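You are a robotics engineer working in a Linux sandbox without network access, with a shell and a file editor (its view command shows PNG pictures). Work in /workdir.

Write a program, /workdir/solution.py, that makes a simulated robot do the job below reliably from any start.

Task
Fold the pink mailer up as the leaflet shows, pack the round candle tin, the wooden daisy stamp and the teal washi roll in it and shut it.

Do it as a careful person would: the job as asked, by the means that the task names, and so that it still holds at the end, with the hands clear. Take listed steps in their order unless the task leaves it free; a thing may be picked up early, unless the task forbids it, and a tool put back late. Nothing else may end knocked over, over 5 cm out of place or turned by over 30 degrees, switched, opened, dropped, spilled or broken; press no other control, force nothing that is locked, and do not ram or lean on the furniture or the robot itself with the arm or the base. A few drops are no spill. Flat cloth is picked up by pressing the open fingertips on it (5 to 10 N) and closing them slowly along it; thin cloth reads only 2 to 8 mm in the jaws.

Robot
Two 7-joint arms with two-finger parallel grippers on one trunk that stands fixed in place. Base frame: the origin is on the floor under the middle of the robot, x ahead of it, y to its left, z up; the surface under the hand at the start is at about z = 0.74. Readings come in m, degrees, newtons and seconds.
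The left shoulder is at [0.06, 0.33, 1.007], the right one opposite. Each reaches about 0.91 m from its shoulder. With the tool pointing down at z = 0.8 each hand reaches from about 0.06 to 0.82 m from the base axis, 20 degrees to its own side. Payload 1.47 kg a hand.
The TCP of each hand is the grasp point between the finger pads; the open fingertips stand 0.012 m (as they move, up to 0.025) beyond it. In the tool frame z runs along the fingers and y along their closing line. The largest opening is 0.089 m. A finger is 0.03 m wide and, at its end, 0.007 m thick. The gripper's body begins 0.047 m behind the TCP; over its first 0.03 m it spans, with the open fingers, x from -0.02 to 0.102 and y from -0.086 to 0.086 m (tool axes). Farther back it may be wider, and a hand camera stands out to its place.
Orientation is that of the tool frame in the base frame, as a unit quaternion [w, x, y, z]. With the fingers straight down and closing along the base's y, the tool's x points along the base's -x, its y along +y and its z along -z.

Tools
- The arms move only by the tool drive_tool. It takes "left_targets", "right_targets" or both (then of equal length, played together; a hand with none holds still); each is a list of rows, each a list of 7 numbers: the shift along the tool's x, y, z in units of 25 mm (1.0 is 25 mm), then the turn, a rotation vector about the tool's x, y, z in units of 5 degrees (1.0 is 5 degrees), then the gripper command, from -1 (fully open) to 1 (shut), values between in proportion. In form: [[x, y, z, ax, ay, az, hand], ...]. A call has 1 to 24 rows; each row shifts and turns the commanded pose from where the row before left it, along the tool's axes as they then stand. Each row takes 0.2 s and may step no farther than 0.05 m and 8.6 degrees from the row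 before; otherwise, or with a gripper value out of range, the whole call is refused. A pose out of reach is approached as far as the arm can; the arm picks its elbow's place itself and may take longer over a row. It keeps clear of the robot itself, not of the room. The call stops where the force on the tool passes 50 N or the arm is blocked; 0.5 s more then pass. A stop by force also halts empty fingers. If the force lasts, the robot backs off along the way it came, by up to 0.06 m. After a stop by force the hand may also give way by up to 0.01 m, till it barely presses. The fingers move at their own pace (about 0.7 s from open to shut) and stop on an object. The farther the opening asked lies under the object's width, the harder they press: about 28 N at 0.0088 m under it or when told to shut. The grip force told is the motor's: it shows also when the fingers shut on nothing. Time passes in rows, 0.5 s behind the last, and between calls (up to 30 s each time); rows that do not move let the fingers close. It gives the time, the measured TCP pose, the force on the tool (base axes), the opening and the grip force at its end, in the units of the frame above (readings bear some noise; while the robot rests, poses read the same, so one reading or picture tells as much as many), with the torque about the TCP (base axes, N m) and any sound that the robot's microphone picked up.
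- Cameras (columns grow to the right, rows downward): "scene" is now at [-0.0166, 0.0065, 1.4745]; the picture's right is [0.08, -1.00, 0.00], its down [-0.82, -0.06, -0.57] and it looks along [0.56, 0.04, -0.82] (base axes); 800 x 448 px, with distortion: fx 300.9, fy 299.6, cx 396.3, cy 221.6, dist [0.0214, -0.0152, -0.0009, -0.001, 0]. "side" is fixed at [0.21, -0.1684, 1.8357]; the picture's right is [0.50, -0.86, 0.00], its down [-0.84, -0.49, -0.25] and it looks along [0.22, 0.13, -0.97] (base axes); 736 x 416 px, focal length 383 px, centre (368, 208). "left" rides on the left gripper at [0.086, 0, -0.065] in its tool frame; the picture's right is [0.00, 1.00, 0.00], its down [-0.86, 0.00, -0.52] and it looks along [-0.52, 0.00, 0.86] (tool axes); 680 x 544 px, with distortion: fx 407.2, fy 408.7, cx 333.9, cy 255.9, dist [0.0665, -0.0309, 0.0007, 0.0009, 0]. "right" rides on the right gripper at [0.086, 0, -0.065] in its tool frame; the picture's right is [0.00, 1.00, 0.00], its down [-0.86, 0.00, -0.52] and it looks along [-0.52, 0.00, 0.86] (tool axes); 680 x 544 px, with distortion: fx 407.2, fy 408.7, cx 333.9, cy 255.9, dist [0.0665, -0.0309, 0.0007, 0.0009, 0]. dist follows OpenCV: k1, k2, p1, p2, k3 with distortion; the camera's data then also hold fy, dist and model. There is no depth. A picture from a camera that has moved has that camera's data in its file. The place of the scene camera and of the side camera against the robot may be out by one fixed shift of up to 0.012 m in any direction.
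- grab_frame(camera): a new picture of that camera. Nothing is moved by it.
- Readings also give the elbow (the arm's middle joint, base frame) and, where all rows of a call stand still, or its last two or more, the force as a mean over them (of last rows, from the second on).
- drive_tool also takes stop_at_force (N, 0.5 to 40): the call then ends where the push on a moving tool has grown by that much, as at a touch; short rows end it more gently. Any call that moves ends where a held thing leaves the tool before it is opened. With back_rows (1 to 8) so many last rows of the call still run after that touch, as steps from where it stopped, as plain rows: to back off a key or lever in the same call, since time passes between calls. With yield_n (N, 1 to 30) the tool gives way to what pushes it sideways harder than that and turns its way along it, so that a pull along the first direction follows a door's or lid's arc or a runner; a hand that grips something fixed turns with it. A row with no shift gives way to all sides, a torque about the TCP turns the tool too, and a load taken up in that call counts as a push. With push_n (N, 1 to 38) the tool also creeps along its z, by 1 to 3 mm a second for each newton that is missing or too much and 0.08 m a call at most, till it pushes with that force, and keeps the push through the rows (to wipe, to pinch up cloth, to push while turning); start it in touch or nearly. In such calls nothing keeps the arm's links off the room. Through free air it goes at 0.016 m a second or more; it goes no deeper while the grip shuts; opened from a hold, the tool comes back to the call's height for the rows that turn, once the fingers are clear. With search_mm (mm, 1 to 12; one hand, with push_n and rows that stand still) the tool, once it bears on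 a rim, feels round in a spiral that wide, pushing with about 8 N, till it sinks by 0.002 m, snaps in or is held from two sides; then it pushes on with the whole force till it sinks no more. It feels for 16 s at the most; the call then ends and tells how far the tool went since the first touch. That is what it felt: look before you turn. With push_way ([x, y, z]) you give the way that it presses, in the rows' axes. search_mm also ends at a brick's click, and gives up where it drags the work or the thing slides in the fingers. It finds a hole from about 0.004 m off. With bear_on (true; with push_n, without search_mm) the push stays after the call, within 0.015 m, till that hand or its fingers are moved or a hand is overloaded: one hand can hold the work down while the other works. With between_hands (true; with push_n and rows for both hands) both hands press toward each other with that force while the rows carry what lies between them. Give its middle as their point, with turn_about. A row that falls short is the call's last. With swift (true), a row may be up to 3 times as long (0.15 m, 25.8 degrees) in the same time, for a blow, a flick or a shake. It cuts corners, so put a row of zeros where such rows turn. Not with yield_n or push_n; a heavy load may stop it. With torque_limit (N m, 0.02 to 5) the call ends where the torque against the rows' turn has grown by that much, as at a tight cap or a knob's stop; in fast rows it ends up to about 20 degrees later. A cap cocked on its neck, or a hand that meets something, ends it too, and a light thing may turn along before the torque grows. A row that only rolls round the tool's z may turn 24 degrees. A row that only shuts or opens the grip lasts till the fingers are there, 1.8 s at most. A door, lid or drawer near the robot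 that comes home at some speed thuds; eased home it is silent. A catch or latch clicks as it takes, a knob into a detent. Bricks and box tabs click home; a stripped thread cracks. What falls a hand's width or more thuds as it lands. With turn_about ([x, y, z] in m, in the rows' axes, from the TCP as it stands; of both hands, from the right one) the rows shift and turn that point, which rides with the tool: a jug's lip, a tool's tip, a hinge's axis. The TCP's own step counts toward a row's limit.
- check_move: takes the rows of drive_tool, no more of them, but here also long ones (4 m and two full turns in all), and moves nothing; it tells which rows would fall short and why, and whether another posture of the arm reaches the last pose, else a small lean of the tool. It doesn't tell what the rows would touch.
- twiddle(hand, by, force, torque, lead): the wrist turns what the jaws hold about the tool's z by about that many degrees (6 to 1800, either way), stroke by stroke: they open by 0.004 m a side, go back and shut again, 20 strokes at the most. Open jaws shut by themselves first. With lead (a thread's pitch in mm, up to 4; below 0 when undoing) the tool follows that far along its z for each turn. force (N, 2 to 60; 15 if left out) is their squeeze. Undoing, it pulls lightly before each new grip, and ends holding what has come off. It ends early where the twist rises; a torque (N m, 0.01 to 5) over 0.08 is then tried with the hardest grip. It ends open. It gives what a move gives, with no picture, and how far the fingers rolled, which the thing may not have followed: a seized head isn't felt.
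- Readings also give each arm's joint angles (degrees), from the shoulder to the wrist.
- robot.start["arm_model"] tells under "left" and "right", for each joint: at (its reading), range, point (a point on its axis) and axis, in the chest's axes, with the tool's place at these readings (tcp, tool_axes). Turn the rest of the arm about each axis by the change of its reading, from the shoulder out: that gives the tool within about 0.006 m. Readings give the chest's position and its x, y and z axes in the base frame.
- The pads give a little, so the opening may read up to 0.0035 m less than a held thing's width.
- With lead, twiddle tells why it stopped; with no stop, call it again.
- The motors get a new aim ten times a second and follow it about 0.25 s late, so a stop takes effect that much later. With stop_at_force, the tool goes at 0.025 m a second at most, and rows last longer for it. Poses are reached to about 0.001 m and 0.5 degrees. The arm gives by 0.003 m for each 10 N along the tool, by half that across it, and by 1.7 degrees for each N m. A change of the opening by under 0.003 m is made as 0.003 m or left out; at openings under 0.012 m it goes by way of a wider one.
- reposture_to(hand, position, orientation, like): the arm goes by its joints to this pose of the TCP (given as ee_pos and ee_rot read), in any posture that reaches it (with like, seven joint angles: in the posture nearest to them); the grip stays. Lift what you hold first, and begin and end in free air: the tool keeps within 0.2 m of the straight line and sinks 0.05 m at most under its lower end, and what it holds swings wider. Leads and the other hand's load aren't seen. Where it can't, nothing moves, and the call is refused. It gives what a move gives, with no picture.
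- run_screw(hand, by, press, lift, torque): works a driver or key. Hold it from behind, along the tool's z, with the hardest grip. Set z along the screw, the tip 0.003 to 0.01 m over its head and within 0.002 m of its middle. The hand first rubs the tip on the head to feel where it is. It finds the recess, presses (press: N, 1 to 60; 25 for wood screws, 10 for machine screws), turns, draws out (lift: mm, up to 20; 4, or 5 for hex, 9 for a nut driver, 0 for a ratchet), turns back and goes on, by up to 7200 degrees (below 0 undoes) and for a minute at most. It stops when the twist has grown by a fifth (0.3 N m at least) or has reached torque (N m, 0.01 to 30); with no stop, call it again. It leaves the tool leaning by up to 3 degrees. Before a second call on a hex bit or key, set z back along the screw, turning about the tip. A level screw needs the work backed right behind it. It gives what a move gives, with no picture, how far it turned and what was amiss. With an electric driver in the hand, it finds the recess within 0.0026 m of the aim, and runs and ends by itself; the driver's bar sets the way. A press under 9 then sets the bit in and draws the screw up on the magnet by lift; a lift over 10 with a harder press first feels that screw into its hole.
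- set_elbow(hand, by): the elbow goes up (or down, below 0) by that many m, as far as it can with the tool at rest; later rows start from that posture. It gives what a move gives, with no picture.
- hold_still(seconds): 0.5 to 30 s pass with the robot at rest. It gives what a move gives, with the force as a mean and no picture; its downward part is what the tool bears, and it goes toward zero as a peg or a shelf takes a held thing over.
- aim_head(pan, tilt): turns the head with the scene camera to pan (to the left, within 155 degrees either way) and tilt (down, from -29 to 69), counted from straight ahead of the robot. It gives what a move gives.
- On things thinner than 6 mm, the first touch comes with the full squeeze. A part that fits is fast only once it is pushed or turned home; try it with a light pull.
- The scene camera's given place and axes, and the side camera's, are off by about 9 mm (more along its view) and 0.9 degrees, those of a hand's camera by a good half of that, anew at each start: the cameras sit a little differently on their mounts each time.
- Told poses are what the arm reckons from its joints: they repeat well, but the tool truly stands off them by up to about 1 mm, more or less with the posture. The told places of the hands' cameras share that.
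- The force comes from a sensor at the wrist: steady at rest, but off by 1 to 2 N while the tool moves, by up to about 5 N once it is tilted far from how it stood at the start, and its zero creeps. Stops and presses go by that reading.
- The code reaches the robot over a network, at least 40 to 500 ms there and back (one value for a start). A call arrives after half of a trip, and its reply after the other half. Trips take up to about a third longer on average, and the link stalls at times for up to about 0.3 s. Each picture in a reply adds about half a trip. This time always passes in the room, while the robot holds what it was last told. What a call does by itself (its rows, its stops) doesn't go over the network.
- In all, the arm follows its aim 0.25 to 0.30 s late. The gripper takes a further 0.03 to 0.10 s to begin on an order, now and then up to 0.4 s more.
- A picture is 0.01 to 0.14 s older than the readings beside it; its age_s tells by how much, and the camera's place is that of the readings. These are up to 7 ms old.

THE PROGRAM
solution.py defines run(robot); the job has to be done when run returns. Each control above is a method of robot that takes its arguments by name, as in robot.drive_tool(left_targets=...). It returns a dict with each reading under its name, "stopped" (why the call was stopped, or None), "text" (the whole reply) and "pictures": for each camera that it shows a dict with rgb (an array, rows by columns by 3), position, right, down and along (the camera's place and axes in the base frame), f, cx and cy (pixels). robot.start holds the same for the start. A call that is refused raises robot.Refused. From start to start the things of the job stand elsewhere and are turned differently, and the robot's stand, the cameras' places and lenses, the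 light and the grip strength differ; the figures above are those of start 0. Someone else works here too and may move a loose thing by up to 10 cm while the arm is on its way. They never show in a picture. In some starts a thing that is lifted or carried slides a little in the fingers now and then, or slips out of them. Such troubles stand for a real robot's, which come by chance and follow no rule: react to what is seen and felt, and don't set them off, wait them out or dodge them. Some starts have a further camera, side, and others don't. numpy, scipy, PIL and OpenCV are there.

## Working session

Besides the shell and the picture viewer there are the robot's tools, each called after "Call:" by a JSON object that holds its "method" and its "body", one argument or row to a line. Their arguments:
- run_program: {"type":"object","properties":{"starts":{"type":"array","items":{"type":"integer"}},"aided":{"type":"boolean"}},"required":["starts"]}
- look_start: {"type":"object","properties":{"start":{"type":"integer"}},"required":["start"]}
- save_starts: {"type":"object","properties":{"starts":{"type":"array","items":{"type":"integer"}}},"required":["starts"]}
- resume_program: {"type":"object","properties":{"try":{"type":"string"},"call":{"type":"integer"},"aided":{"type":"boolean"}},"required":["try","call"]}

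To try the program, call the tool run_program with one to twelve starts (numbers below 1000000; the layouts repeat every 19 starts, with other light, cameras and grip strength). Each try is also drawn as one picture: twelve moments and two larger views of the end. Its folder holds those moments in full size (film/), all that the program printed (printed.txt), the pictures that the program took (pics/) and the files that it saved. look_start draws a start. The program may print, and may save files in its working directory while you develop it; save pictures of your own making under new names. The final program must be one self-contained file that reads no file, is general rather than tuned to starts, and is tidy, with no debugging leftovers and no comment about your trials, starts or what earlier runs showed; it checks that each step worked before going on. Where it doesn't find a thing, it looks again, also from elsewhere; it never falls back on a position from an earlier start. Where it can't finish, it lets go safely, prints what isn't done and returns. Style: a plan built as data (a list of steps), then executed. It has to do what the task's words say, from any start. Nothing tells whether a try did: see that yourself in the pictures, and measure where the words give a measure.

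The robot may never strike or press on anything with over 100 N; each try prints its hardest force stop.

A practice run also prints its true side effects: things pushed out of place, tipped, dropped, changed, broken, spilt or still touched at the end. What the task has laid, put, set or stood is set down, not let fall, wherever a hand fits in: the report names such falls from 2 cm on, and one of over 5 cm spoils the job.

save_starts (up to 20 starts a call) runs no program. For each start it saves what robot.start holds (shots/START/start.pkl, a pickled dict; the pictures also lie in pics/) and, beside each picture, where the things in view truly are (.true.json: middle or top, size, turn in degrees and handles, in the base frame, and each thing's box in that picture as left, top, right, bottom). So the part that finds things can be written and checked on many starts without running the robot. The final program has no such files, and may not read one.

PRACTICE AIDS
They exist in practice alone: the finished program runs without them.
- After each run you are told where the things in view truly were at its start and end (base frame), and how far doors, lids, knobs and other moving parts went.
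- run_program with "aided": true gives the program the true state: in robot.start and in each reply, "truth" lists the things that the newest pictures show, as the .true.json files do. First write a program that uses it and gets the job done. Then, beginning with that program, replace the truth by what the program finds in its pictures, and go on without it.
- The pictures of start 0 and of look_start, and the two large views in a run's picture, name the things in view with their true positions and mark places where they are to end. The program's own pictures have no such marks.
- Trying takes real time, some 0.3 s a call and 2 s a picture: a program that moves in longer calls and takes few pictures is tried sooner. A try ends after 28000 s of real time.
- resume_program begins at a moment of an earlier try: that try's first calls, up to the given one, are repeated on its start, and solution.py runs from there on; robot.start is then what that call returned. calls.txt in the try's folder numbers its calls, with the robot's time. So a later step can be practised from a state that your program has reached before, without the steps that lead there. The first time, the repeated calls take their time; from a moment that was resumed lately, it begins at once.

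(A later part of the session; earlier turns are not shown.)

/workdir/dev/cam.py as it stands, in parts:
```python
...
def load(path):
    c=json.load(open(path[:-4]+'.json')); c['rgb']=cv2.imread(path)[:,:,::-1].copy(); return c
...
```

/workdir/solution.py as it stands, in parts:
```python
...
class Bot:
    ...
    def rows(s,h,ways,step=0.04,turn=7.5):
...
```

View /workdir/v/a.png

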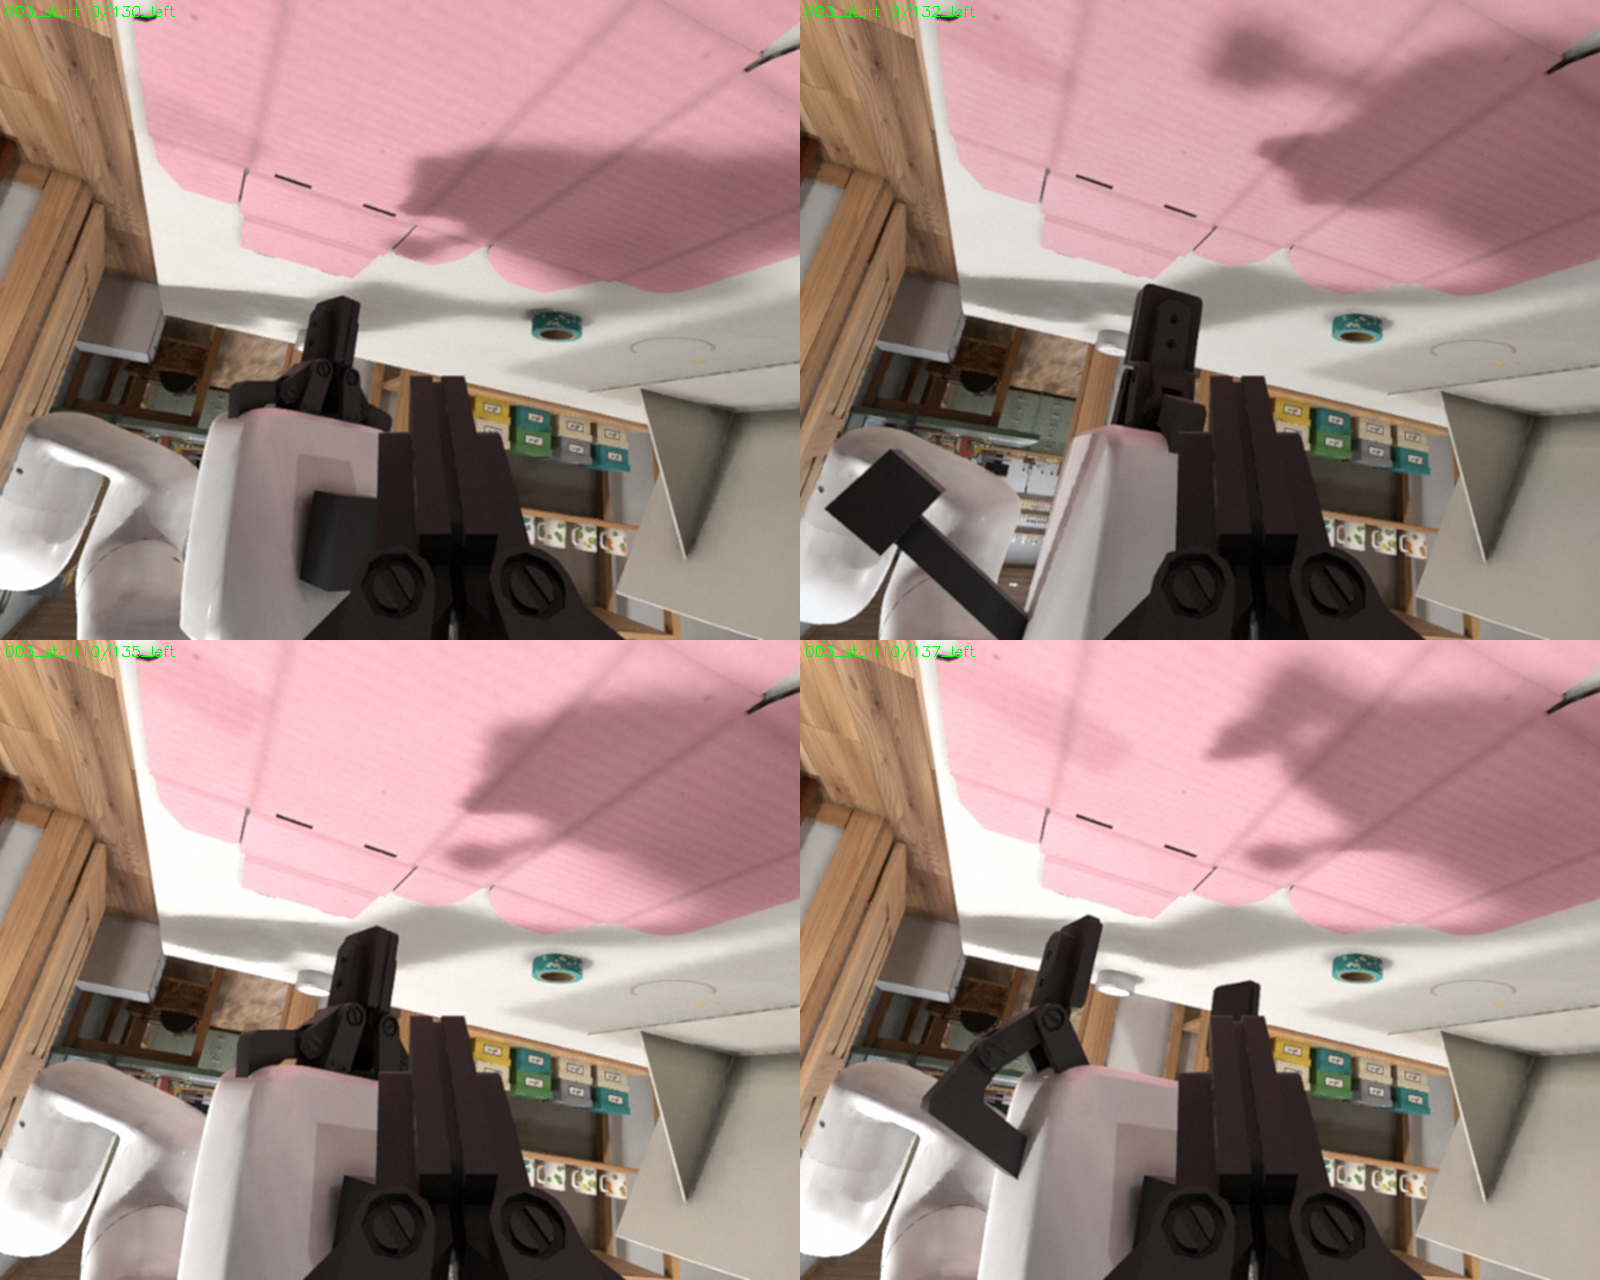

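```bash
cd /workdir; cat > dev/lib1.py <<'E'
import numpy as np, cv2, pickle, json
from scipy.spatial.transform import Rotation as Rot
np.set_printoptions(suppress=True,linewidth=200)
def q2R(q): return Rot.from_quat([q[1],q[2],q[3],q[0]]).as_matrix()
def R2q(R):
    q=Rot.from_matrix(R).as_quat(); return [float(v) for v in (q[3],q[0],q[1],q[2])]
def rot(axis,deg):
    a={'x':[1,0,0],'y':[0,1,0],'z':[0,0,1]}.get(axis,None) if isinstance(axis,str) else axis
    a=np.array(a,float); return Rot.from_rotvec(a/np.linalg.norm(a)*np.radians(deg)).as_matrix()
DOWN=np.diag([-1.,1,-1])
def ext(gap): return np.interp(gap,[0,10,22,44,67,89],[24.4,25.1,25.3,23.9,19.5,12.7])
def gcmd(gap): return float(np.clip(1-2*gap/88.7,-1,1))
def O(yaw,lx=0,ly=0):
    """box frame: camera side azimuth yaw (0 = +x); the wrist leans by lx toward +x, ly toward +y"""
    R=rot('z',yaw)@np.diag([1.,-1,-1]); t=np.hypot(lx,ly)
    return rot([-ly,lx,0],t)@R if t else R
SH={'front wall':'F','back wall':'B','left front ear':'eLF','right front ear':'eRF','left back ear':'eLB','right back ear':'eRB','left outer wall':'oL','right outer wall':'oR','left wall top':'tL','right wall top':'tR','left inner wall':'iL','right inner wall':'iR','lid':'lid','left lid wing':'wL','right lid wing':'wR','tuck flap':'tuck'}
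class Bot:
    def __init__(s,robot):
        s.r=robot; s.last=robot.start
        s.gap={h:(0 if s.last[h+'_finger_gap']<0.004 else 1000*s.last[h+'_finger_gap']) for h in ('left','right')}
        s.setbox()
    def setbox(s,c=None,yaw=None):
        if c is None:
            t=[t for t in s.last.get('truth',[]) if t['name']=='pink mailer']
            if not t: return
            c=t[0]['centre']; yaw=t[0]['yaw']
        s.o=np.array([c[0],c[1],0.74]); s.B=rot('z',yaw)
    def pose(s,h): return np.array(s.last[h+'_ee_pos']),q2R(s.last[h+'_ee_rot'])
    def tip(s,h):
        p,R=s.pose(h); return s.B.T@(p+R[:,2]*ext(s.last[h+'_finger_gap']*1000)/1000-s.o)*1000
    def ori(s,h): return s.B.T@s.pose(h)[1]
    def force(s,h): return s.B.T@np.array(s.last[h+'_wrist_force'])
    def W(s,tip,R,gap=0,off=(0,0,0)):
        """a way point: the tool point tip+off (mm, tool axes) at box place tip"""
        Rw=s.B@R; p=s.o+s.B@np.array(tip,float)/1000-Rw@(np.array(off,float)+[0,0,ext(gap)])/1000
        return (p,Rw,gap)
    def nrows(s,a,b,step,turn):
        return max(1,int(np.ceil(max(np.linalg.norm(b[0]-a[0])/step,np.degrees(np.linalg.norm(Rot.from_matrix(a[1].T@b[1]).as_rotvec()))/turn)-1e-6)))
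    def go(s,left=None,right=None,step=0.04,turn=8.0,**kw):
        W={h:w for h,w in (('left',left),('right',right)) if w}
        cur={h:s.pose(h) for h in W}; rows={h:[] for h in W}
        for k in range(max(len(w) for w in W.values())):
            tg={h:W[h][min(k,len(W[h])-1)] for h in W}
            n=max(s.nrows(cur[h],tg[h],step,turn) for h in W)
            for h in W:
                p,R=cur[h][:2]; p1,R1,g=tg[h]; rv=Rot.from_matrix(R.T@R1).as_rotvec(); d=(p1-p)/n
                for i in range(n):
                    rows[h].append([float(v) for v in [*(R.T@d/0.025),*(np.degrees(rv)/n/5),gcmd(g)]])
                    R=R@Rot.from_rotvec(rv/n).as_matrix()
                cur[h]=(p1,R1); s.gap[h]=g
        N=len(next(iter(rows.values())))
        for i in range(0,N,24):
            s.last=s.r.drive_tool(**{h+'_targets':rows[h][i:i+24] for h in W},**kw)
            if s.last['stopped']:
                if 'as much as was asked' not in s.last['stopped']: print('STOP',s.last['stopped'][:200])
                break
        for l in s.last['text'].split('\n'):
            if 'sound' in l or 'heard' in l or 'click' in l: print('   >>',l[:200])
        return s.last
    def one(s,h,ways,**kw): return s.go(**{h:ways},**kw)
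    def still(s,t=0.5): s.last=s.r.hold_still(seconds=t); return s.last
    def grab(s,c):
        r=s.r.grab_frame(camera=c)
        if 'truth' in r: s.last['truth']=r['truth']
        return r
    def show(s,label,only=None):
        T={SH.get(t['name'][12:]):t for t in s.last.get('truth',[]) if 'moves' in t}
        m=[t for t in s.last.get('truth',[]) if t['name']=='pink mailer']
        box=(np.round(s.B.T@(np.array(m[0]['centre'])-s.o)*1000).astype(int).tolist(),m[0]['yaw'],m[0]['tilt']) if m else ''
        print(label,'|',' '.join(f"{k}={T[k]['now']:.0f}" for k in SH.values() if k in T and (abs(T[k]['now'])>0.6 or (only and k in only))),'|',box,
          '| L',np.round(s.tip('left'),1),np.round(s.force('left'),1),'R',np.round(s.tip('right'),1),np.round(s.force('right'),1))
E
cat dev/lib1.py > solution.py; cat >> solution.py <<'E'
def run(robot):
    b=Bot(robot); W=b.W
    RL=O(-90,-25,10); RR=O(0,0,0)
    b.go(left=[W((-50,25,60),RL)],right=[W((60,-122,60),RR)])
    b.go(left=[W((-50,25,13),RL)],right=[W((60,-124,6),RR)])
    b.go(right=[W((60,-124,-3),RR)],step=0.002,stop_at_force=2); b.show('table')
    z=b.tip('right')[2]
    r=b.go(left=[W((-50,25,0),RL)],step=0.002,stop_at_force=3); b.show('hold')
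    p,R=b.pose('left')
    r=b.go(left=[(p,R,0)]*5,push_n=10,bear_on=True,push_way=list(R.T@[0,0,-1.])); b.show('hold'); print(r['text'])
    b.go(right=[W((60,-124,z+0.5),RR)]); b.grab('right')
    r=b.go(right=[W((60,-114,z+0.5),RR)],step=0.001,stop_at_force=3); b.show('edge'); print(r['text'])
    t=b.tip('right'); L=57.5
    for a in (3,6,10,15,20,30,40,50,60,70,80,90):
        c,s=np.cos(np.radians(a)),np.sin(np.radians(a))
        b.go(right=[W((60,t[1]+L*(1-c)+0.6-1.5*s,t[2]+L*s*(1 if a<45 else 0.85)),RR)],step=0.003); b.show(f'a{a}',['F'])
        if a in (10,30,60): b.grab('right'); b.show('  pic')
    t=b.tip('right')
    b.go(right=[W(t+[0,-40,0],RR)],step=0.004); b.grab('right'); b.show('back',['F'])
    b.still(10); b.grab('right'); b.show('back',['F'])
    b.grab('scene'); b.show('back',['F'])
E
```

```text
(no output)
```

Call:
{"method": "run_program", "body": {
  "starts": [10],
  "aided": true
}}

```text
start 10: the program ran to its end; ended at 53 s after 29 calls; force stops 0; side effects: wj mailer is still touched; picture: runs/004_start10/film.png
truly, at the start (base frame, m): pink mailer middle [0.484, -0.014, 0.741], turned -90.0 degrees; round candle tin middle [0.559, -0.463, 0.751], turned 125.0 degrees; pink mailer inside top [0.488, -0.014, 0.743], turned -90.0 degrees; wooden daisy stamp middle [0.558, 0.318, 0.749], turned 98.0 degrees; washi roll middle [0.74, -0.199, 0.748], turned 161.0 degrees; pink mailer left outer wall middle [0.483, 0.114, 0.741], turned to -0.0 degrees (shut 90.0, open 0.0); pink mailer left wall top middle [0.483, 0.146, 0.741], turned to 0.0 degrees (shut 90.0, open 0.0); pink mailer left front ear middle [0.399, 0.106, 0.741], turned to -0.0 degrees (shut 90.0, open 0.0); pink mailer left inner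 wall middle [0.483, 0.178, 0.741], turned to 0.0 degrees (shut 90.0, open 0.0); pink mailer right inner wall middle [0.485, -0.205, 0.741], turned to 0.0 degrees (shut 90.0, open 0.0); washi roll middle [0.47, 0.26, 0.748], turned 0.0 degrees; pink mailer left back ear middle [0.567, 0.106, 0.741], turned to 0.0 degrees (shut 90.0, open 0.0); pink mailer right wall top middle [0.484, -0.174, 0.741], turned to 0.0 degrees (shut 90.0, open 0.0); pink mailer right front ear middle [0.4, -0.134, 0.741], turned to -0.0 degrees (shut 90.0, open 0.0); pink mailer front wall middle [0.399, -0.014, 0.741], turned to 0.0 degrees (shut 90.0, open 0.0); pink mailer right outer wall middle [0.484, -0.141, 0.741], turned to -0.0 degrees (shut 90.0, open 0.0)
truly, at the end (base frame, m): pink mailer middle [0.487, -0.014, 0.741], turned -89.0 degrees; round candle tin middle [0.559, -0.463, 0.751], turned 125.0 degrees; pink mailer inside top [0.491, -0.014, 0.743], turned -89.0 degrees; wooden daisy stamp middle [0.558, 0.318, 0.749], turned 98.0 degrees; washi roll middle [0.74, -0.199, 0.748], turned 161.0 degrees; pink mailer left outer wall middle [0.485, 0.114, 0.742], turned to 0.0 degrees (shut 90.0, open 0.0); pink mailer left back ear middle [0.569, 0.107, 0.742], turned to 0.0 degrees (shut 90.0, open 0.0); pink mailer back wall middle [0.572, -0.013, 0.741], turned to 0.0 degrees (shut 90.0, open 0.0); pink mailer right front ear middle [0.404, -0.135, 0.742], turned to 0.0 degrees (shut 90.0, open 0.0); pink mailer front wall middle [0.401, -0.015, 0.742], turned to -0.0 degrees (shut 90.0, open 0.0); pink mailer left wall top middle [0.484, 0.146, 0.742], turned to -0.0 degrees (shut 90.0, open 0.0); pink mailer left front ear middle [0.401, 0.105, 0.742], turned to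 0.0 degrees (shut 90.0, open 0.0); pink mailer left inner wall middle [0.484, 0.178, 0.742], turned to -0.0 degrees (shut 90.0, open 0.0); pink mailer left lid wing middle [0.655, 0.097, 0.742], turned to 0.0 degrees (shut 90.0, open 0.0); pink mailer lid middle [0.656, -0.011, 0.741], turned to -0.0 degrees (shut 90.0, open 0.0); pink mailer right outer wall middle [0.489, -0.141, 0.742], turned to -0.0 degrees (shut 90.0, open 0.0)
truly, parts that move: pink mailer left outer wall turns from 90 (shut) to 0 (open) degrees: -0 at the start, -0 to -0 on the way, 0 at the end; pink mailer left wall top turns from 90 (shut) to 0 (open) degrees: 0 at the start, 0 to 0 on the way, -0 at the end; pink mailer left front ear turns from 90 (shut) to 0 (open) degrees: -0 at the start, -0 to -0 on the way, 0 at the end; pink mailer left inner wall turns from 90 (shut) to 0 (open) degrees: 0 at the start, 0 to 0 on the way, -0 at the end; pink mailer right inner wall turns from 90 (shut) to 0 (open) degrees: 0 at the start, 0 to 0 on the way, 0 at the end; pink mailer left back ear turns from 90 (shut) to 0 (open) degrees: 0 at the start, 0 to 0 on the way, 0 at the end; pink mailer right wall top turns from 90 (shut) to 0 (open) degrees: 0 at the start, 0 to 0 on the way, -0 at the end; pink mailer right front ear turns from 90 (shut) to 0 (open) degrees: -0 at the start, -0 to -0 on the way, 0 at the end
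, -0.497, 1.021]
right joints allow a turn about the tool's z of: [350.0, 0.0]
chest position: [-0.0002, -0.0001, 1.0069]
chest axes: [[1.0, 0.0, 0.0002], [0.0, 1.0, 0.0], [-0.0002, 0.0, 1.0]]
head pan, tilt: [-2.4, 50.9]
stopped in row 7 (right hand): the force on the tool changed by as much as was asked; the commanded pose now lies on the row's line, as far along as the tool got
a3 | F=-0 | ([0, 3, 1], -89.0, 0) | L [-49.5  26.5   5.5] [-0.6 -0.6  9. ] R [  62.1 -118.1    2.1] [-0.4 -0.3  0.4]
a6 | F=-0 | ([0, 3, 1], -89.0, 0) | L [-49.5  26.5   5.5] [-0.7 -0.7  9.2] R [  61.  -119.     4.8] [-0.1 -0.3  0. ]
a10 | F=-0 | ([0, 3, 1], -89.0, 0) | L [-49.5  26.6   5.5] [-0.6 -0.7  9.1] R [  61.7 -117.     6.9] [-0.  -0.1 -0.3]
  pic |  | ([0, 3, 1], -89.0, 0) | L [-49.5  26.6   5.5] [-0.6 -0.7  9.1] R [  61.7 -117.     6.9] [-0.  -0.1 -0.3]
a15 | F=-0 | ([0, 3, 1], -89.0, 0) | L [-49.5  26.6   5.3] [-1.3 -1.7 11.3] R [  61.8 -116.9   11.7] [-0.2 -0.2 -0.2]
a20 | F=-0 | ([0, 3, 1], -89.0, 0) | L [-49.5  26.6   5.4] [-0.7 -0.8  9.4] R [  61.6 -116.9   11.7] [-0.2 -0.2 -0.1]
a30 | F=-0 | ([0, 3, 1], -89.0, 0) | L [-49.5  26.6   5.4] [-0.6 -0.9  9.4] R [  62.6 -115.3   14.3] [-0.2 -0.1 -0.2]
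  pic |  | ([0, 3, 1], -89.0, 0) | L [-49.5  26.6   5.4] [-0.6 -0.9  9.4] R [  62.6 -115.3   14.3] [-0.2 -0.1 -0.2]
a40 | F=-0 | ([0, 3, 1], -89.0, 0) | L [-49.5  26.6   5.4] [-0.7 -0.9  9.6] R [  63.9 -114.2   16. ] [-0.2 -0.3 -0.2]
a50 | F=-0 | ([0, 3, 1], -89.0, 0) | L [-49.5  26.6   5.4] [-0.6 -0.8  9.5] R [  64.  -112.    17.7] [-0.  -0.3 -0.1]
a60 | F=-0 | ([0, 3, 1], -89.0, 0) | L [-49.5  26.6   5.4] [-0.7 -0.8  9.6] R [  64.5 -108.9   21.2] [-0.3 -0.2 -0.3]
  pic |  | ([0, 3, 1], -89.0, 0) | L [-49.5  26.6   5.4] [-0.7 -0.8  9.6] R [  64.5 -108.9   21.2] [-0.3 -0.2 -0.3]
a70 | F=-0 | ([0, 3, 1], -89.0, 0) | L [-49.5  26.6   5.4] [-0.9 -0.7  9.4] R [  64.  -106.2   24.8] [ 0.1 -0.1  0. ]
a80 | F=-0 | ([0, 3, 1], -89.0, 0) | L [-49.4  26.7   5.4] [-0.7 -0.9  9.5] R [  64.  -101.4   27.5] [-0.3 -0.3  0. ]
a90 | F=-0 | ([0, 3, 1], -89.0, 0) | L [-49.4  26.7   5.4] [-0.6 -0.9  9.4] R [ 65.1 -98.8  28.6] [-0.1 -0.3 -0.2]
back | F=-0 | ([0, 3, 1], -89.0, 0) | L [-49.4  26.6   5.4] [-0.6 -0.7  9.4] R [  65.5 -138.1   29. ] [-0.2  0.  -0.3]
back | F=-0 | ([0, 3, 1], -89.0, 0) | L [-49.4  26.7   5.4] [-0.5 -0.5  9.3] R [  65.5 -138.    29. ] [-0.2  0.1 -0.2]
back | F=-0 | ([0, 3, 1], -89.0, 0) | L [-49.4  26.7   5.4] [-0.5 -0.5  9.3] R [  65.5 -138.    29. ] [-0.2  0.1 -0.2]
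```

```bash
cd /workdir; head -50 runs/004_start10/printed.txt | cut -c1-260
```

```text
table |  | ([0, 0, 1], -90.0, 0) | L [-49.8  25.3  36.8] [ 0.8  0.9 -0.8] R [  60.6 -124.     0.6] [-0.  -0.2  0. ]
hold |  | ([0, 0, 1], -90.0, 0) | L [-49.2  24.7   7. ] [1.2 0.5 0.8] R [  60.6 -124.     0.6] [-0.2 -0.4  0.1]
hold |  | ([-1, 0, 1], -90.0, 0) | L [-49.5  25.3   5.5] [-0.5 -3.3 10.3] R [  60.6 -124.2    0.8] [-0.1 -0.4  0.1]
time: 19.6
left_ee_pos: [0.5133, 0.0457, 0.7673]
left_ee_rot: [-0.083, 0.001, 0.973, -0.214]
left_wrist_force: [-3.3, 0.5, 10.3]
left_mean force: [-2.72, 0.24, 8.85]
left_still pressing with: 10
left_wrist_torque: [-0.03, 0.14, -0.11]
left_finger_gap: 0.0
left_finger_force: 23.1
left_joint angles: [-12.7, 37.6, 39.2, 115.3, 6.9, 34.6, -165.6]
left_elbow: [0.2729, 0.3441, 1.2142]
right_ee_pos: [0.3599, -0.0744, 0.7652]
right_ee_rot: [-0.004, -0.698, 0.716, -0.002]
right_wrist_force: [-0.4, 0.1, 0.1]
right_mean force: [-0.48, 0.18, 0.13]
right_wrist_torque: [-0.01, -0.06, 0.0]
right_finger_gap: 0.0
right_finger_force: 22.4
right_joint angles: [136.2, -85.8, -90.3, 137.2, -87.2, 87.2, -175.3]
right_elbow: [0.307, -0.4937, 1.0279]
left joints allow a turn about the tool's z of: [50.0, -360.0]
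chest position: [-0.0003, -0.0001, 1.0069]
chest axes: [[1.0, 0.0, 0.0003], [0.0, 1.0, 0.0], [-0.0003, 0.0, 1.0]]
head pan, tilt: [-2.4, 50.9]
edge |  | ([0, 2, 1], -89.0, 0) | L [-49.5  26.3   5.5] [-0.2 -1.7  9.7] R [  62.  -119.3    0.8] [-0.4 -0.8 -0.3]
time: 23.5
left_ee_pos: [0.5142, 0.0457, 0.7673]
left_ee_rot: [-0.082, 0.001, 0.973, -0.214]
left_wrist_force: [-1.7, 0.2, 9.7]
left_still pressing with: 10
left_wrist_torque: [0.0, 0.11, -0.11]
left_finger_gap: 0.0
left_finger_force: 22.2
left_joint angles: [-12.7, 37.6, 39.2, 115.2, 6.9, 34.5, -165.6]
left_elbow: [0.2729, 0.3441, 1.2142]
right_ee_pos: [0.3647, -0.076, 0.7652]
right_ee_rot: [-0.001, -0.693, 0.721, 0.0]
right_wrist_force: [-0.8, 0.4, -0.3]
right_wrist_torque: [-0.01, 0.02, 0.02]
right_finger_gap: 0.0
right_finger_force: 22.1
right_joint angles: [135.7, -87.2, -89.9, 136.9, -88.1, 88.1, -175.2]
right_elbow: [0.306, -0.497, 1.021]
right joints allow a turn about the tool's z of: [350.0, 0.0]
chest position: [-0.0002, -0.0001, 1.0069]
chest axes: [[1.0, 0.0, 0.0002], [0.0, 1.0, 0.0], [-0.0002, 0.0, 1.0]]
head pan, tilt: [-2.4, 50.9]
```

View /workdir/runs/004_start10/film.png

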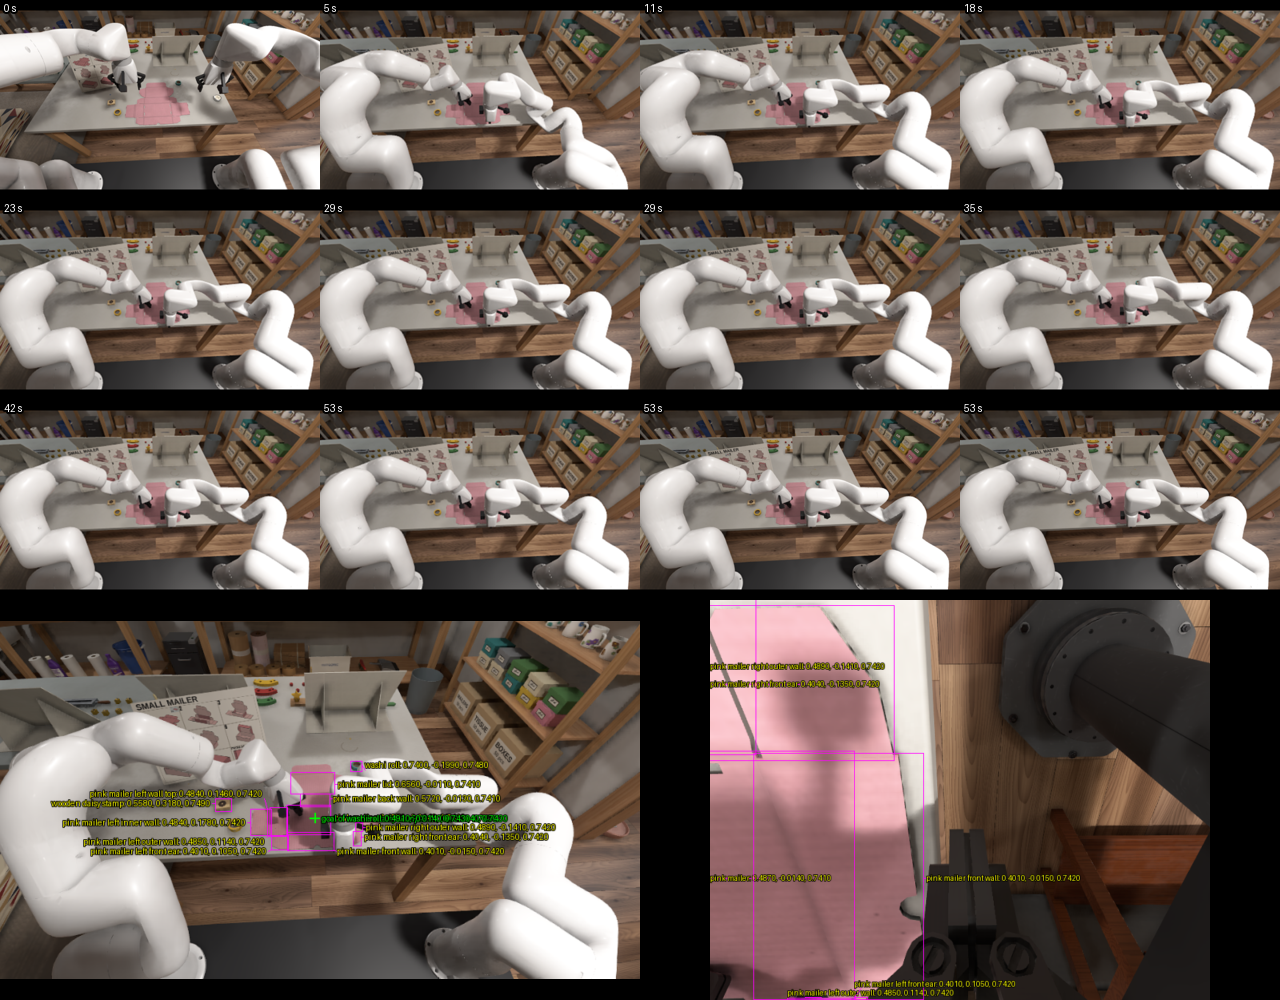

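```bash
cd /workdir; cat > dev/kin.py <<'E'
class Arm:
    """Forward and inverse kinematics from robot.start['arm_model'] (base frame)."""
    def __init__(s,start,h):
        m=start['arm_model'][h]; c=np.array(start['chest position']); A=np.array(start['chest axes']).T
        s.at=np.array(m['at']); s.lo,s.hi=np.array(m['range']).T
        s.pt=np.array(m['point'])@A.T+c; ax=np.array(m['axis'])@A.T; s.ax=ax/np.linalg.norm(ax,axis=1)[:,None]
        s.tcp=A@np.array(m['tcp'])+c; u,_,v=np.linalg.svd(A@np.array(m['tool_axes']).T); s.R0=u@v
        s.K=np.array([[[0,-z,y],[z,0,-x],[-y,x,0]] for x,y,z in s.ax]); s.K2=s.K@s.K
        s.side=1 if h=='left' else -1
    def fk(s,q):
        d=np.radians(np.array(q)-s.at); Rs=np.eye(3)+np.sin(d)[:,None,None]*s.K+(1-np.cos(d))[:,None,None]*s.K2
        R=np.eye(3); t=np.zeros(3); P=np.empty((7,3)); X=np.empty((7,3))
        for i in range(7):
            P[i]=R@s.pt[i]+t; X[i]=R@s.ax[i]; R=R@Rs[i]; t=P[i]-R@s.pt[i]
        return R@s.tcp+t,R@s.R0,P,X
    def ik(s,p,R,q0,pull=0.0,home=None,n=60):
        q=np.array(q0,float)
        for it in range(n):
            pc,Rc,P,X=s.fk(q)
            e=np.r_[p-pc,0.3*Rot.from_matrix(R@Rc.T).as_rotvec()]
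            J=np.vstack([np.cross(X,pc-P).T,0.3*X.T]); Jp=J.T@np.linalg.inv(J@J.T+1e-4*np.eye(6))
            dq=Jp@e
            if pull and it<n-8:
                g=np.radians(home-q)*np.array([1,1,1,0.3,0.5,0.3,0.1]); dq+=pull*(g-Jp@(J@g))
            elif np.abs(e).max()<1e-4: break
            dq*=min(1,0.35/np.abs(dq).max()); q=np.clip(q+np.degrees(dq),s.lo+1,s.hi-1)
        pc,Rc,_,_=s.fk(q)
        return q,np.linalg.norm(np.r_[p-pc,0.3*Rot.from_matrix(R@Rc.T).as_rotvec()])
E
cat > dev/k1.py <<'E'
exec(open('dev/lib1.py').read()); exec(open('dev/kin.py').read())
st=pickle.load(open('shots/10/start.pkl','rb'))
for s in range(19):
    d=pickle.load(open(f'shots/{s}/start.pkl','rb')); print(s,d['left_joint angles'],d['right_joint angles'])
A={h:Arm(st,h) for h in ('left','right')}
print(A['left'].fk([-12.7, 37.6, 39.2, 115.3, 6.9, 34.6, -165.6])[0],[0.5133, 0.0457, 0.7673])
print(A['right'].fk([135.7, -87.2, -89.9, 136.9, -88.1, 88.1, -175.2])[0],[0.3647, -0.076, 0.7652])
for h in A:
    p,R,P,X=A[h].fk(np.zeros(7)); print(h,p,R,P,X,sep='\n')
E
python3 dev/k1.py
```

```text
0 [40.2, -6.6, -11.7, 122.4, -1.5, 64.2, -150.7] [102.4, -28.4, -84.9, 103.2, -28.8, 80.8, -156.7]
1 [38.6, -19.1, -15.7, 124.9, -5.3, 73.8, -154.7] [83.2, -18.6, -50.6, 119.1, -15.0, 73.6, -141.4]
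2 [-56.3, -25.2, 47.2, 123.4, 18.8, 75.1, 163.1] [25.9, -3.4, 5.2, 109.3, 0.4, 74.2, -148.9]
3 [39.5, -12.7, -13.6, 123.5, -3.2, 68.8, -152.7] [80.9, -32.9, -45.8, 117.0, -22.8, 87.5, -138.6]
4 [37.5, -22.3, -15.6, 122.7, -6.0, 78.8, -155.8] [83.4, -17.7, -52.3, 123.3, -15.0, 68.5, -141.9]
5 [56.3, -23.5, -40.7, 128.5, -15.9, 70.4, -156.5] [24.1, -0.3, 4.1, 105.1, 0.0, 75.2, -151.8]
6 [86.3, -31.4, -62.5, 120.1, -28.3, 77.3, -145.5] [81.4, -29.5, -46.5, 115.9, -21.0, 85.6, -139.4]
7 [76.9, -34.1, -58.7, 129.8, -30.2, 72.0, -146.7] [85.2, -22.9, -49.8, 112.8, -17.5, 82.7, -140.0]
8 [67.1, -19.5, -41.9, 115.0, -13.1, 80.1, -150.8] [83.2, -19.9, -50.4, 118.9, -15.8, 74.7, -141.2]
9 [70.3, 66.0, -118.7, 107.9, 57.0, 107.0, 131.2] [7.9, 7.9, 22.7, 92.8, -3.1, 79.9, -149.1]
10 [50.7, -9.1, -21.6, 117.4, -3.5, 71.2, -149.5] [84.2, -49.1, -52.9, 127.8, -37.2, 87.7, -135.0]
11 [27.0, 2.0, 7.9, 108.1, -0.3, 70.0, -145.0] [69.9, -50.3, -51.7, 138.0, -37.8, 81.1, -142.2]
12 [39.5, -15.1, -14.0, 116.6, -3.7, 78.1, -153.3] [-50.2, 46.5, 84.5, 90.0, -46.3, 86.0, -144.0]
13 [40.9, -7.3, -11.6, 116.4, -1.6, 70.7, -150.1] [-28.7, -16.6, -22.6, 119.6, -6.5, 75.9, 131.2]
14 [62.5, -10.8, -31.7, 112.3, -5.5, 76.8, -148.0] [-64.0, -37.5, 46.9, 120.0, 26.4, 87.9, 155.3]
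15 [36.0, -25.7, -15.9, 123.4, -6.9, 81.5, -157.3] [49.7, -17.0, -11.8, 118.2, -3.5, 78.5, -140.9]
16 [66.6, -44.3, -47.7, 124.5, -31.0, 88.9, -151.0] [46.9, -5.8, -3.9, 107.3, -0.5, 78.6, -137.0]
17 [52.7, -9.3, -22.9, 113.1, -3.7, 75.5, -149.2] [82.2, -25.4, -49.7, 121.6, -19.7, 76.3, -139.8]
18 [39.5, -11.2, -13.2, 124.4, -2.8, 66.5, -152.3] [93.2, -44.7, -57.5, 119.5, -36.3, 88.9, -133.9]
[0.51357836 0.04563943 0.76696651] [0.5133, 0.0457, 0.7673]
[ 0.3650111  -0.07576227  0.76522127] [0.3647, -0.076, 0.7652]
left
[-0.04096485  0.32979985  1.88918582]
[[-0.99999999 -0.00009459  0.0000944 ]
 [ 0.00009458 -1.         -0.00001518]
 [ 0.0000944  -0.00001517  1.        ]]
[[ 0.06        0.3299      1.0069    ]
 [ 0.06        0.3299      1.0069    ]
 [ 0.05997358  0.32988385  1.29987546]
 [ 0.112505    0.32989206  1.29986606]
 [ 0.03497326  0.32984777  1.6424085 ]
 [ 0.03497326  0.32984777  1.6424085 ]
 [-0.04098857  0.32985222  1.73938557]]
[[ 0.          0.         -1.        ]
 [ 0.00003282  1.          0.        ]
 [-0.00005698  0.00003108 -1.        ]
 [ 0.0000697   1.          0.00001765]
 [-0.00007193  0.00000242 -1.        ]
 [ 0.00002005  1.          0.00006437]
 [-0.00009385  0.00001441 -1.        ]]
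right
[-0.04102003 -0.33008137  1.88924136]
[[-0.99999998 -0.00018453 -0.00005846]
 [ 0.00018453 -0.99999998  0.00005444]
 [-0.00005847  0.00005443  1.        ]]
[[ 0.06       -0.3301      1.0069    ]
 [ 0.06       -0.3301      1.0069    ]
 [ 0.0599949  -0.33011808  1.29992974]
 [ 0.11243399 -0.33010232  1.299896  ]
 [ 0.03489624 -0.33010278  1.64241735]
 [ 0.03489624 -0.33010278  1.64241735]
 [-0.04107366 -0.33003502  1.73944121]]
[[ 0.          0.          1.        ]
 [-0.00000736  1.          0.        ]
 [-0.00003459  0.00003463  1.        ]
 [ 0.00009275  0.99999999 -0.00004371]
 [ 0.00004105  0.00005558  1.        ]
 [ 0.00013425  0.99999999 -0.00006702]
 [-0.00001024  0.00005475  1.        ]]
```

```bash
cd /workdir; cat >> dev/lib1.py <<'E'
    def repo(s,h,way,j7=None):
        A=Arm(s.r.start if 'arm_model' in s.r.start else s.st,h); best=None
        for j in ((-120,0,120) if j7 is None else (j7,)):
            home=np.array([30,15,0,100,0,70,j]); q,e=A.ik(way[0],way[1],home,0.3,home)
            c=e*1e3+abs(q[6])/175
            if best is None or c<best[0]: best=(c,q,e)
        s.last=s.r.reposture_to(hand=h,position=[float(v) for v in way[0]],orientation=R2q(way[1]),like=[float(v) for v in best[1]])
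        print('repo',h,np.round(best[1]),s.last[h+'_joint angles'],s.last['stopped'])
    def q(s): print('   q',s.last['left_joint angles'],s.last['right_joint angles'])
E
cat dev/kin.py >> dev/lib1.py
cat dev/lib1.py > solution.py; cat >> solution.py <<'E'
def run(robot):
    b=Bot(robot); W=b.W
    print(list(robot.start))
    RL=O(180,-25,10); RR=O(0,0,0)
    b.repo('left',W((-100,0,250),O(180)))
    b.repo('right',W((150,0,250),O(0)))
    b.go(left=[W((-50,25,60),RL)],right=[W((60,-122,60),RR)]); b.q()
    b.go(left=[W((-50,25,13),RL)],right=[W((60,-124,6),RR)]); b.q()
    r=b.go(left=[W((-50,25,0),RL)],step=0.002,stop_at_force=3); b.show('hold')
    p,R=b.pose('left')
    r=b.go(left=[(p,R,0)]*5,push_n=12,bear_on=True,push_way=list(R.T@[0,0,-1.])); b.show('hold')
    z=0.8
    b.go(right=[W((60,-124,z),RR)]); b.grab('right')
    r=b.go(right=[W((60,-114,z),RR)],step=0.0005,stop_at_force=3); b.show('edge')
    t=b.tip('right'); L=57.5
    for a in (3,6,10,15,20,30,40,50,60,70,80,90):
        c,s=np.cos(np.radians(a)),np.sin(np.radians(a))
        b.go(right=[W((60,t[1]+L*(1-c)+0.8-1.5*s,t[2]+L*s*(1 if a<45 else 0.85)),RR)],step=0.003); b.show(f'a{a}',['F'])
        if a in (10,60): b.grab('right')
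    t=b.tip('right')
    b.go(right=[W(t+[0,-60,0],RR)],step=0.004); b.grab('right'); b.show('back',['F'])
    b.still(10); b.show('back',['F']); b.q()
E
```

```text
(no output)
```

Call:
{"method": "run_program", "body": {
  "starts": [10],
  "aided": true
}}

```text
start 10: the program ran to its end; ended at 55 s after 26 calls; force stops 0; side effects: wj mailer is still touched; picture: runs/005_start10/film.png
truly, at the start (base frame, m): pink mailer middle [0.484, -0.014, 0.741], turned -90.0 degrees; round candle tin middle [0.559, -0.463, 0.751], turned 125.0 degrees; pink mailer inside top [0.488, -0.014, 0.743], turned -90.0 degrees; wooden daisy stamp middle [0.558, 0.318, 0.749], turned 98.0 degrees; washi roll middle [0.74, -0.199, 0.748], turned 161.0 degrees; pink mailer left outer wall middle [0.483, 0.114, 0.741], turned to -0.0 degrees (shut 90.0, open 0.0); pink mailer left wall top middle [0.483, 0.146, 0.741], turned to 0.0 degrees (shut 90.0, open 0.0); pink mailer left front ear middle [0.399, 0.106, 0.741], turned to -0.0 degrees (shut 90.0, open 0.0); pink mailer left inner wall middle [0.483, 0.178, 0.741], turned to 0.0 degrees (shut 90.0, open 0.0); pink mailer right inner wall middle [0.485, -0.205, 0.741], turned to 0.0 degrees (shut 90.0, open 0.0); washi roll middle [0.47, 0.26, 0.748], turned 0.0 degrees; pink mailer left back ear middle [0.567, 0.106, 0.741], turned to 0.0 degrees (shut 90.0, open 0.0); pink mailer right wall top middle [0.484, -0.174, 0.741], turned to 0.0 degrees (shut 90.0, open 0.0); pink mailer right front ear middle [0.4, -0.134, 0.741], turned to -0.0 degrees (shut 90.0, open 0.0); pink mailer front wall middle [0.399, -0.014, 0.741], turned to 0.0 degrees (shut 90.0, open 0.0); pink mailer right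 outer wall middle [0.484, -0.141, 0.741], turned to -0.0 degrees (shut 90.0, open 0.0)
truly, at the end (base frame, m): pink mailer middle [0.485, -0.014, 0.741], turned -90.0 degrees; round candle tin middle [0.559, -0.463, 0.751], turned 125.0 degrees; pink mailer inside top [0.489, -0.014, 0.743], turned -90.0 degrees; wooden daisy stamp middle [0.558, 0.318, 0.749], turned 98.0 degrees; washi roll middle [0.74, -0.199, 0.748], turned 161.0 degrees; pink mailer left outer wall middle [0.485, 0.113, 0.742], turned to 0.0 degrees (shut 90.0, open 0.0); pink mailer left back ear middle [0.569, 0.106, 0.742], turned to 0.0 degrees (shut 90.0, open 0.0); pink mailer back wall middle [0.571, -0.014, 0.741], turned to 0.0 degrees (shut 90.0, open 0.0); pink mailer front wall middle [0.4, -0.014, 0.742], turned to -0.0 degrees (shut 90.0, open 0.0); pink mailer right front ear middle [0.401, -0.134, 0.742], turned to 0.0 degrees (shut 90.0, open 0.0); pink mailer left wall top middle [0.485, 0.146, 0.742], turned to -0.0 degrees (shut 90.0, open 0.0); pink mailer left front ear middle [0.401, 0.106, 0.742], turned to 0.0 degrees (shut 90.0, open 0.0); pink mailer left inner wall middle [0.485, 0.178, 0.742], turned to -0.0 degrees (shut 90.0, open 0.0); pink mailer left lid wing middle [0.655, 0.095, 0.742], turned to 0.0 degrees (shut 90.0, open 0.0); pink mailer lid middle [0.654, -0.014, 0.741], turned to -0.0 degrees (shut 90.0, open 0.0); pink mailer right outer wall middle [0.485, -0.142, 0.742], turned to -0.0 degrees (shut 90.0, open 0.0)
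truly, parts that move: pink mailer left outer wall turns from 90 (shut) to 0 (open) degrees: -0 at the start, -0 to -0 on the way, 0 at the end; pink mailer left wall top turns from 90 (shut) to 0 (open) degrees: 0 at the start, 0 to 0 on the way, -0 at the end; pink mailer left front ear turns from 90 (shut) to 0 (open) degrees: -0 at the start, -0 to -0 on the way, 0 at the end; pink mailer left inner wall turns from 90 (shut) to 0 (open) degrees: 0 at the start, 0 to 0 on the way, -0 at the end; pink mailer right inner wall turns from 90 (shut) to 0 (open) degrees: 0 at the start, 0 to 0 on the way, 0 at the end; pink mailer left back ear turns from 90 (shut) to 0 (open) degrees: 0 at the start, 0 to 0 on the way, 0 at the end; pink mailer right wall top turns from 90 (shut) to 0 (open) degrees: 0 at the start, 0 to 0 on the way, -0 at the end; pink mailer right front ear turns from 90 (shut) to 0 (open) degrees: -0 at the start, -0 to -0 on the way, 0 at the end
ad pan, tilt', 'truth', 'pictures', 'arm_model']
repo left [ 30.   2.  -0. 106.   0.  71. 120.] [38.3, 2.2, -8.6, 106.5, 0.3, 71.2, 119.8] None
repo right [ 26.  -4.  -4. 114.  -0.  70. 112.] [31.8, -4.3, -10.0, 113.8, -1.0, 70.4, 112.1] None
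   q [26.9, 24.1, -4.0, 112.8, 38.9, 49.8, 85.9] [38.9, 0.2, 1.4, 143.2, 0.4, 36.6, 129.9]
   q [26.1, 29.5, -2.6, 112.7, 41.9, 45.0, 81.8] [38.9, 8.8, 1.5, 144.6, -0.7, 26.7, 131.4]
hold |  | ([0, 0, 1], -90.0, 0) | L [-49.4  25.    9.3] [0.7 1.  0.7] R [  59.9 -123.6    6.3] [-0.  -0.1  0. ]
hold |  | ([0, 1, 1], -90.0, 0) | L [-49.2  25.4   8.9] [-1.7 -3.6 12.8] R [  59.8 -123.8    6.4] [-0.  -0.1  0. ]
edge |  | ([0, 1, 1], -90.0, 0) | L [-49.2  25.5   8.9] [-1.7 -3.4 12.6] R [  59.9 -120.     1.7] [ 0.5 -0.6  2.4]
a3 | F=-0 | ([0, 1, 1], -90.0, 0) | L [-49.1  25.5   8.9] [-1.8 -3.4 12.6] R [  60.5 -119.5    3.1] [-0.  -0.1 -0.1]
a6 | F=-0 | ([0, 1, 1], -90.0, 0) | L [-49.1  25.6   8.9] [-1.8 -3.4 12.5] R [  59.9 -118.7    8.1] [-0.  -0.2  0. ]
a10 | F=-0 | ([0, 1, 1], -90.0, 0) | L [-49.1  25.6   8.9] [-2.  -3.3 12.2] R [  60.  -118.5   12. ] [-0.  -0.1 -0.3]
a15 | F=-0 | ([0, 1, 1], -90.0, 0) | L [-49.1  25.6   8.9] [-1.6 -3.3 12.5] R [  59.9 -118.4   16.5] [-0.1  0.  -0.2]
a20 | F=-0 | ([0, 1, 1], -90.0, 0) | L [-49.1  25.6   8.9] [-1.6 -3.2 12.5] R [  60.1 -115.5   21. ] [-0.3 -0.1 -0.3]
a30 | F=-0 | ([0, 1, 1], -90.0, 0) | L [-49.1  25.7   8.8] [-1.6 -3.2 12.5] R [  59.6 -112.4   31. ] [ 0.   0.  -0.2]
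a40 | F=-0 | ([0, 1, 1], -90.0, 0) | L [-49.1  25.8   8.8] [-1.7 -3.4 12.6] R [  60.4 -106.5   38.1] [-0.3 -0.3 -0.1]
a50 | F=-0 | ([0, 1, 1], -90.0, 0) | L [-49.1  25.8   8.8] [-1.5 -3.3 12.5] R [  59.4 -100.6   39. ] [-0.1 -0.3 -0.1]
a60 | F=-0 | ([0, 1, 1], -90.0, 0) | L [-49.1  25.8   8.8] [-1.4 -3.  12.2] R [ 60.2 -91.3  44.4] [-0.3 -0.2  0.1]
a70 | F=-0 | ([0, 1, 1], -90.0, 0) | L [-49.   25.8   8.8] [-1.5 -3.1 12.5] R [ 60.  -82.5  47.5] [-0.2 -0.3  0. ]
a80 | F=-0 | ([0, 1, 1], -90.0, 0) | L [-49.   25.8   8.8] [-1.6 -3.  12.3] R [ 59.9 -74.   50.5] [-0.  -0.2  0. ]
a90 | F=-0 | ([0, 1, 1], -90.0, 0) | L [-49.   25.9   8.8] [-1.7 -2.8 11.9] R [ 60.3 -62.9  50.2] [-0.1 -0.3 -0.1]
back | F=-0 | ([0, 1, 1], -90.0, 0) | L [-49.   25.9   8.8] [-1.5 -2.8 12.1] R [  60.2 -123.6   50.2] [-0.  -0.3 -0.1]
back | F=-0 | ([0, 1, 1], -90.0, 0) | L [-48.8  26.1   8.7] [-1.2 -2.6 12.1] R [  60.3 -123.4   50.1] [-0.  -0.2 -0.1]
   q [26.1, 30.4, -2.4, 112.4, 42.2, 44.6, 81.4] [38.2, 1.3, 2.2, 144.0, -0.1, 34.5, 130.1]
```

```bash
cd /workdir; cat $(ls -d runs/* | tail -1)/printed.txt | cut -c1-260 | head -12
```

```text
['stopped', 'text', 'time', 'left_ee_pos', 'left_ee_rot', 'left_wrist_force', 'left_wrist_torque', 'left_finger_gap', 'left_finger_force', 'left_joint angles', 'left_elbow', 'right_ee_pos', 'right_ee_rot', 'right_wrist_force', 'right_wrist_torque', 'right_fing
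repo left [ 30.   2.  -0. 106.   0.  71. 120.] [38.3, 2.2, -8.6, 106.5, 0.3, 71.2, 119.8] None
repo right [ 26.  -4.  -4. 114.  -0.  70. 112.] [31.8, -4.3, -10.0, 113.8, -1.0, 70.4, 112.1] None
   q [26.9, 24.1, -4.0, 112.8, 38.9, 49.8, 85.9] [38.9, 0.2, 1.4, 143.2, 0.4, 36.6, 129.9]
   q [26.1, 29.5, -2.6, 112.7, 41.9, 45.0, 81.8] [38.9, 8.8, 1.5, 144.6, -0.7, 26.7, 131.4]
hold |  | ([0, 0, 1], -90.0, 0) | L [-49.4  25.    9.3] [0.7 1.  0.7] R [  59.9 -123.6    6.3] [-0.  -0.1  0. ]
hold |  | ([0, 1, 1], -90.0, 0) | L [-49.2  25.4   8.9] [-1.7 -3.6 12.8] R [  59.8 -123.8    6.4] [-0.  -0.1  0. ]
edge |  | ([0, 1, 1], -90.0, 0) | L [-49.2  25.5   8.9] [-1.7 -3.4 12.6] R [  59.9 -120.     1.7] [ 0.5 -0.6  2.4]
a3 | F=-0 | ([0, 1, 1], -90.0, 0) | L [-49.1  25.5   8.9] [-1.8 -3.4 12.6] R [  60.5 -119.5    3.1] [-0.  -0.1 -0.1]
a6 | F=-0 | ([0, 1, 1], -90.0, 0) | L [-49.1  25.6   8.9] [-1.8 -3.4 12.5] R [  59.9 -118.7    8.1] [-0.  -0.2  0. ]
a10 | F=-0 | ([0, 1, 1], -90.0, 0) | L [-49.1  25.6   8.9] [-2.  -3.3 12.2] R [  60.  -118.5   12. ] [-0.  -0.1 -0.3]
a15 | F=-0 | ([0, 1, 1], -90.0, 0) | L [-49.1  25.6   8.9] [-1.6 -3.3 12.5] R [  59.9 -118.4   16.5] [-0.1  0.  -0.2]
```

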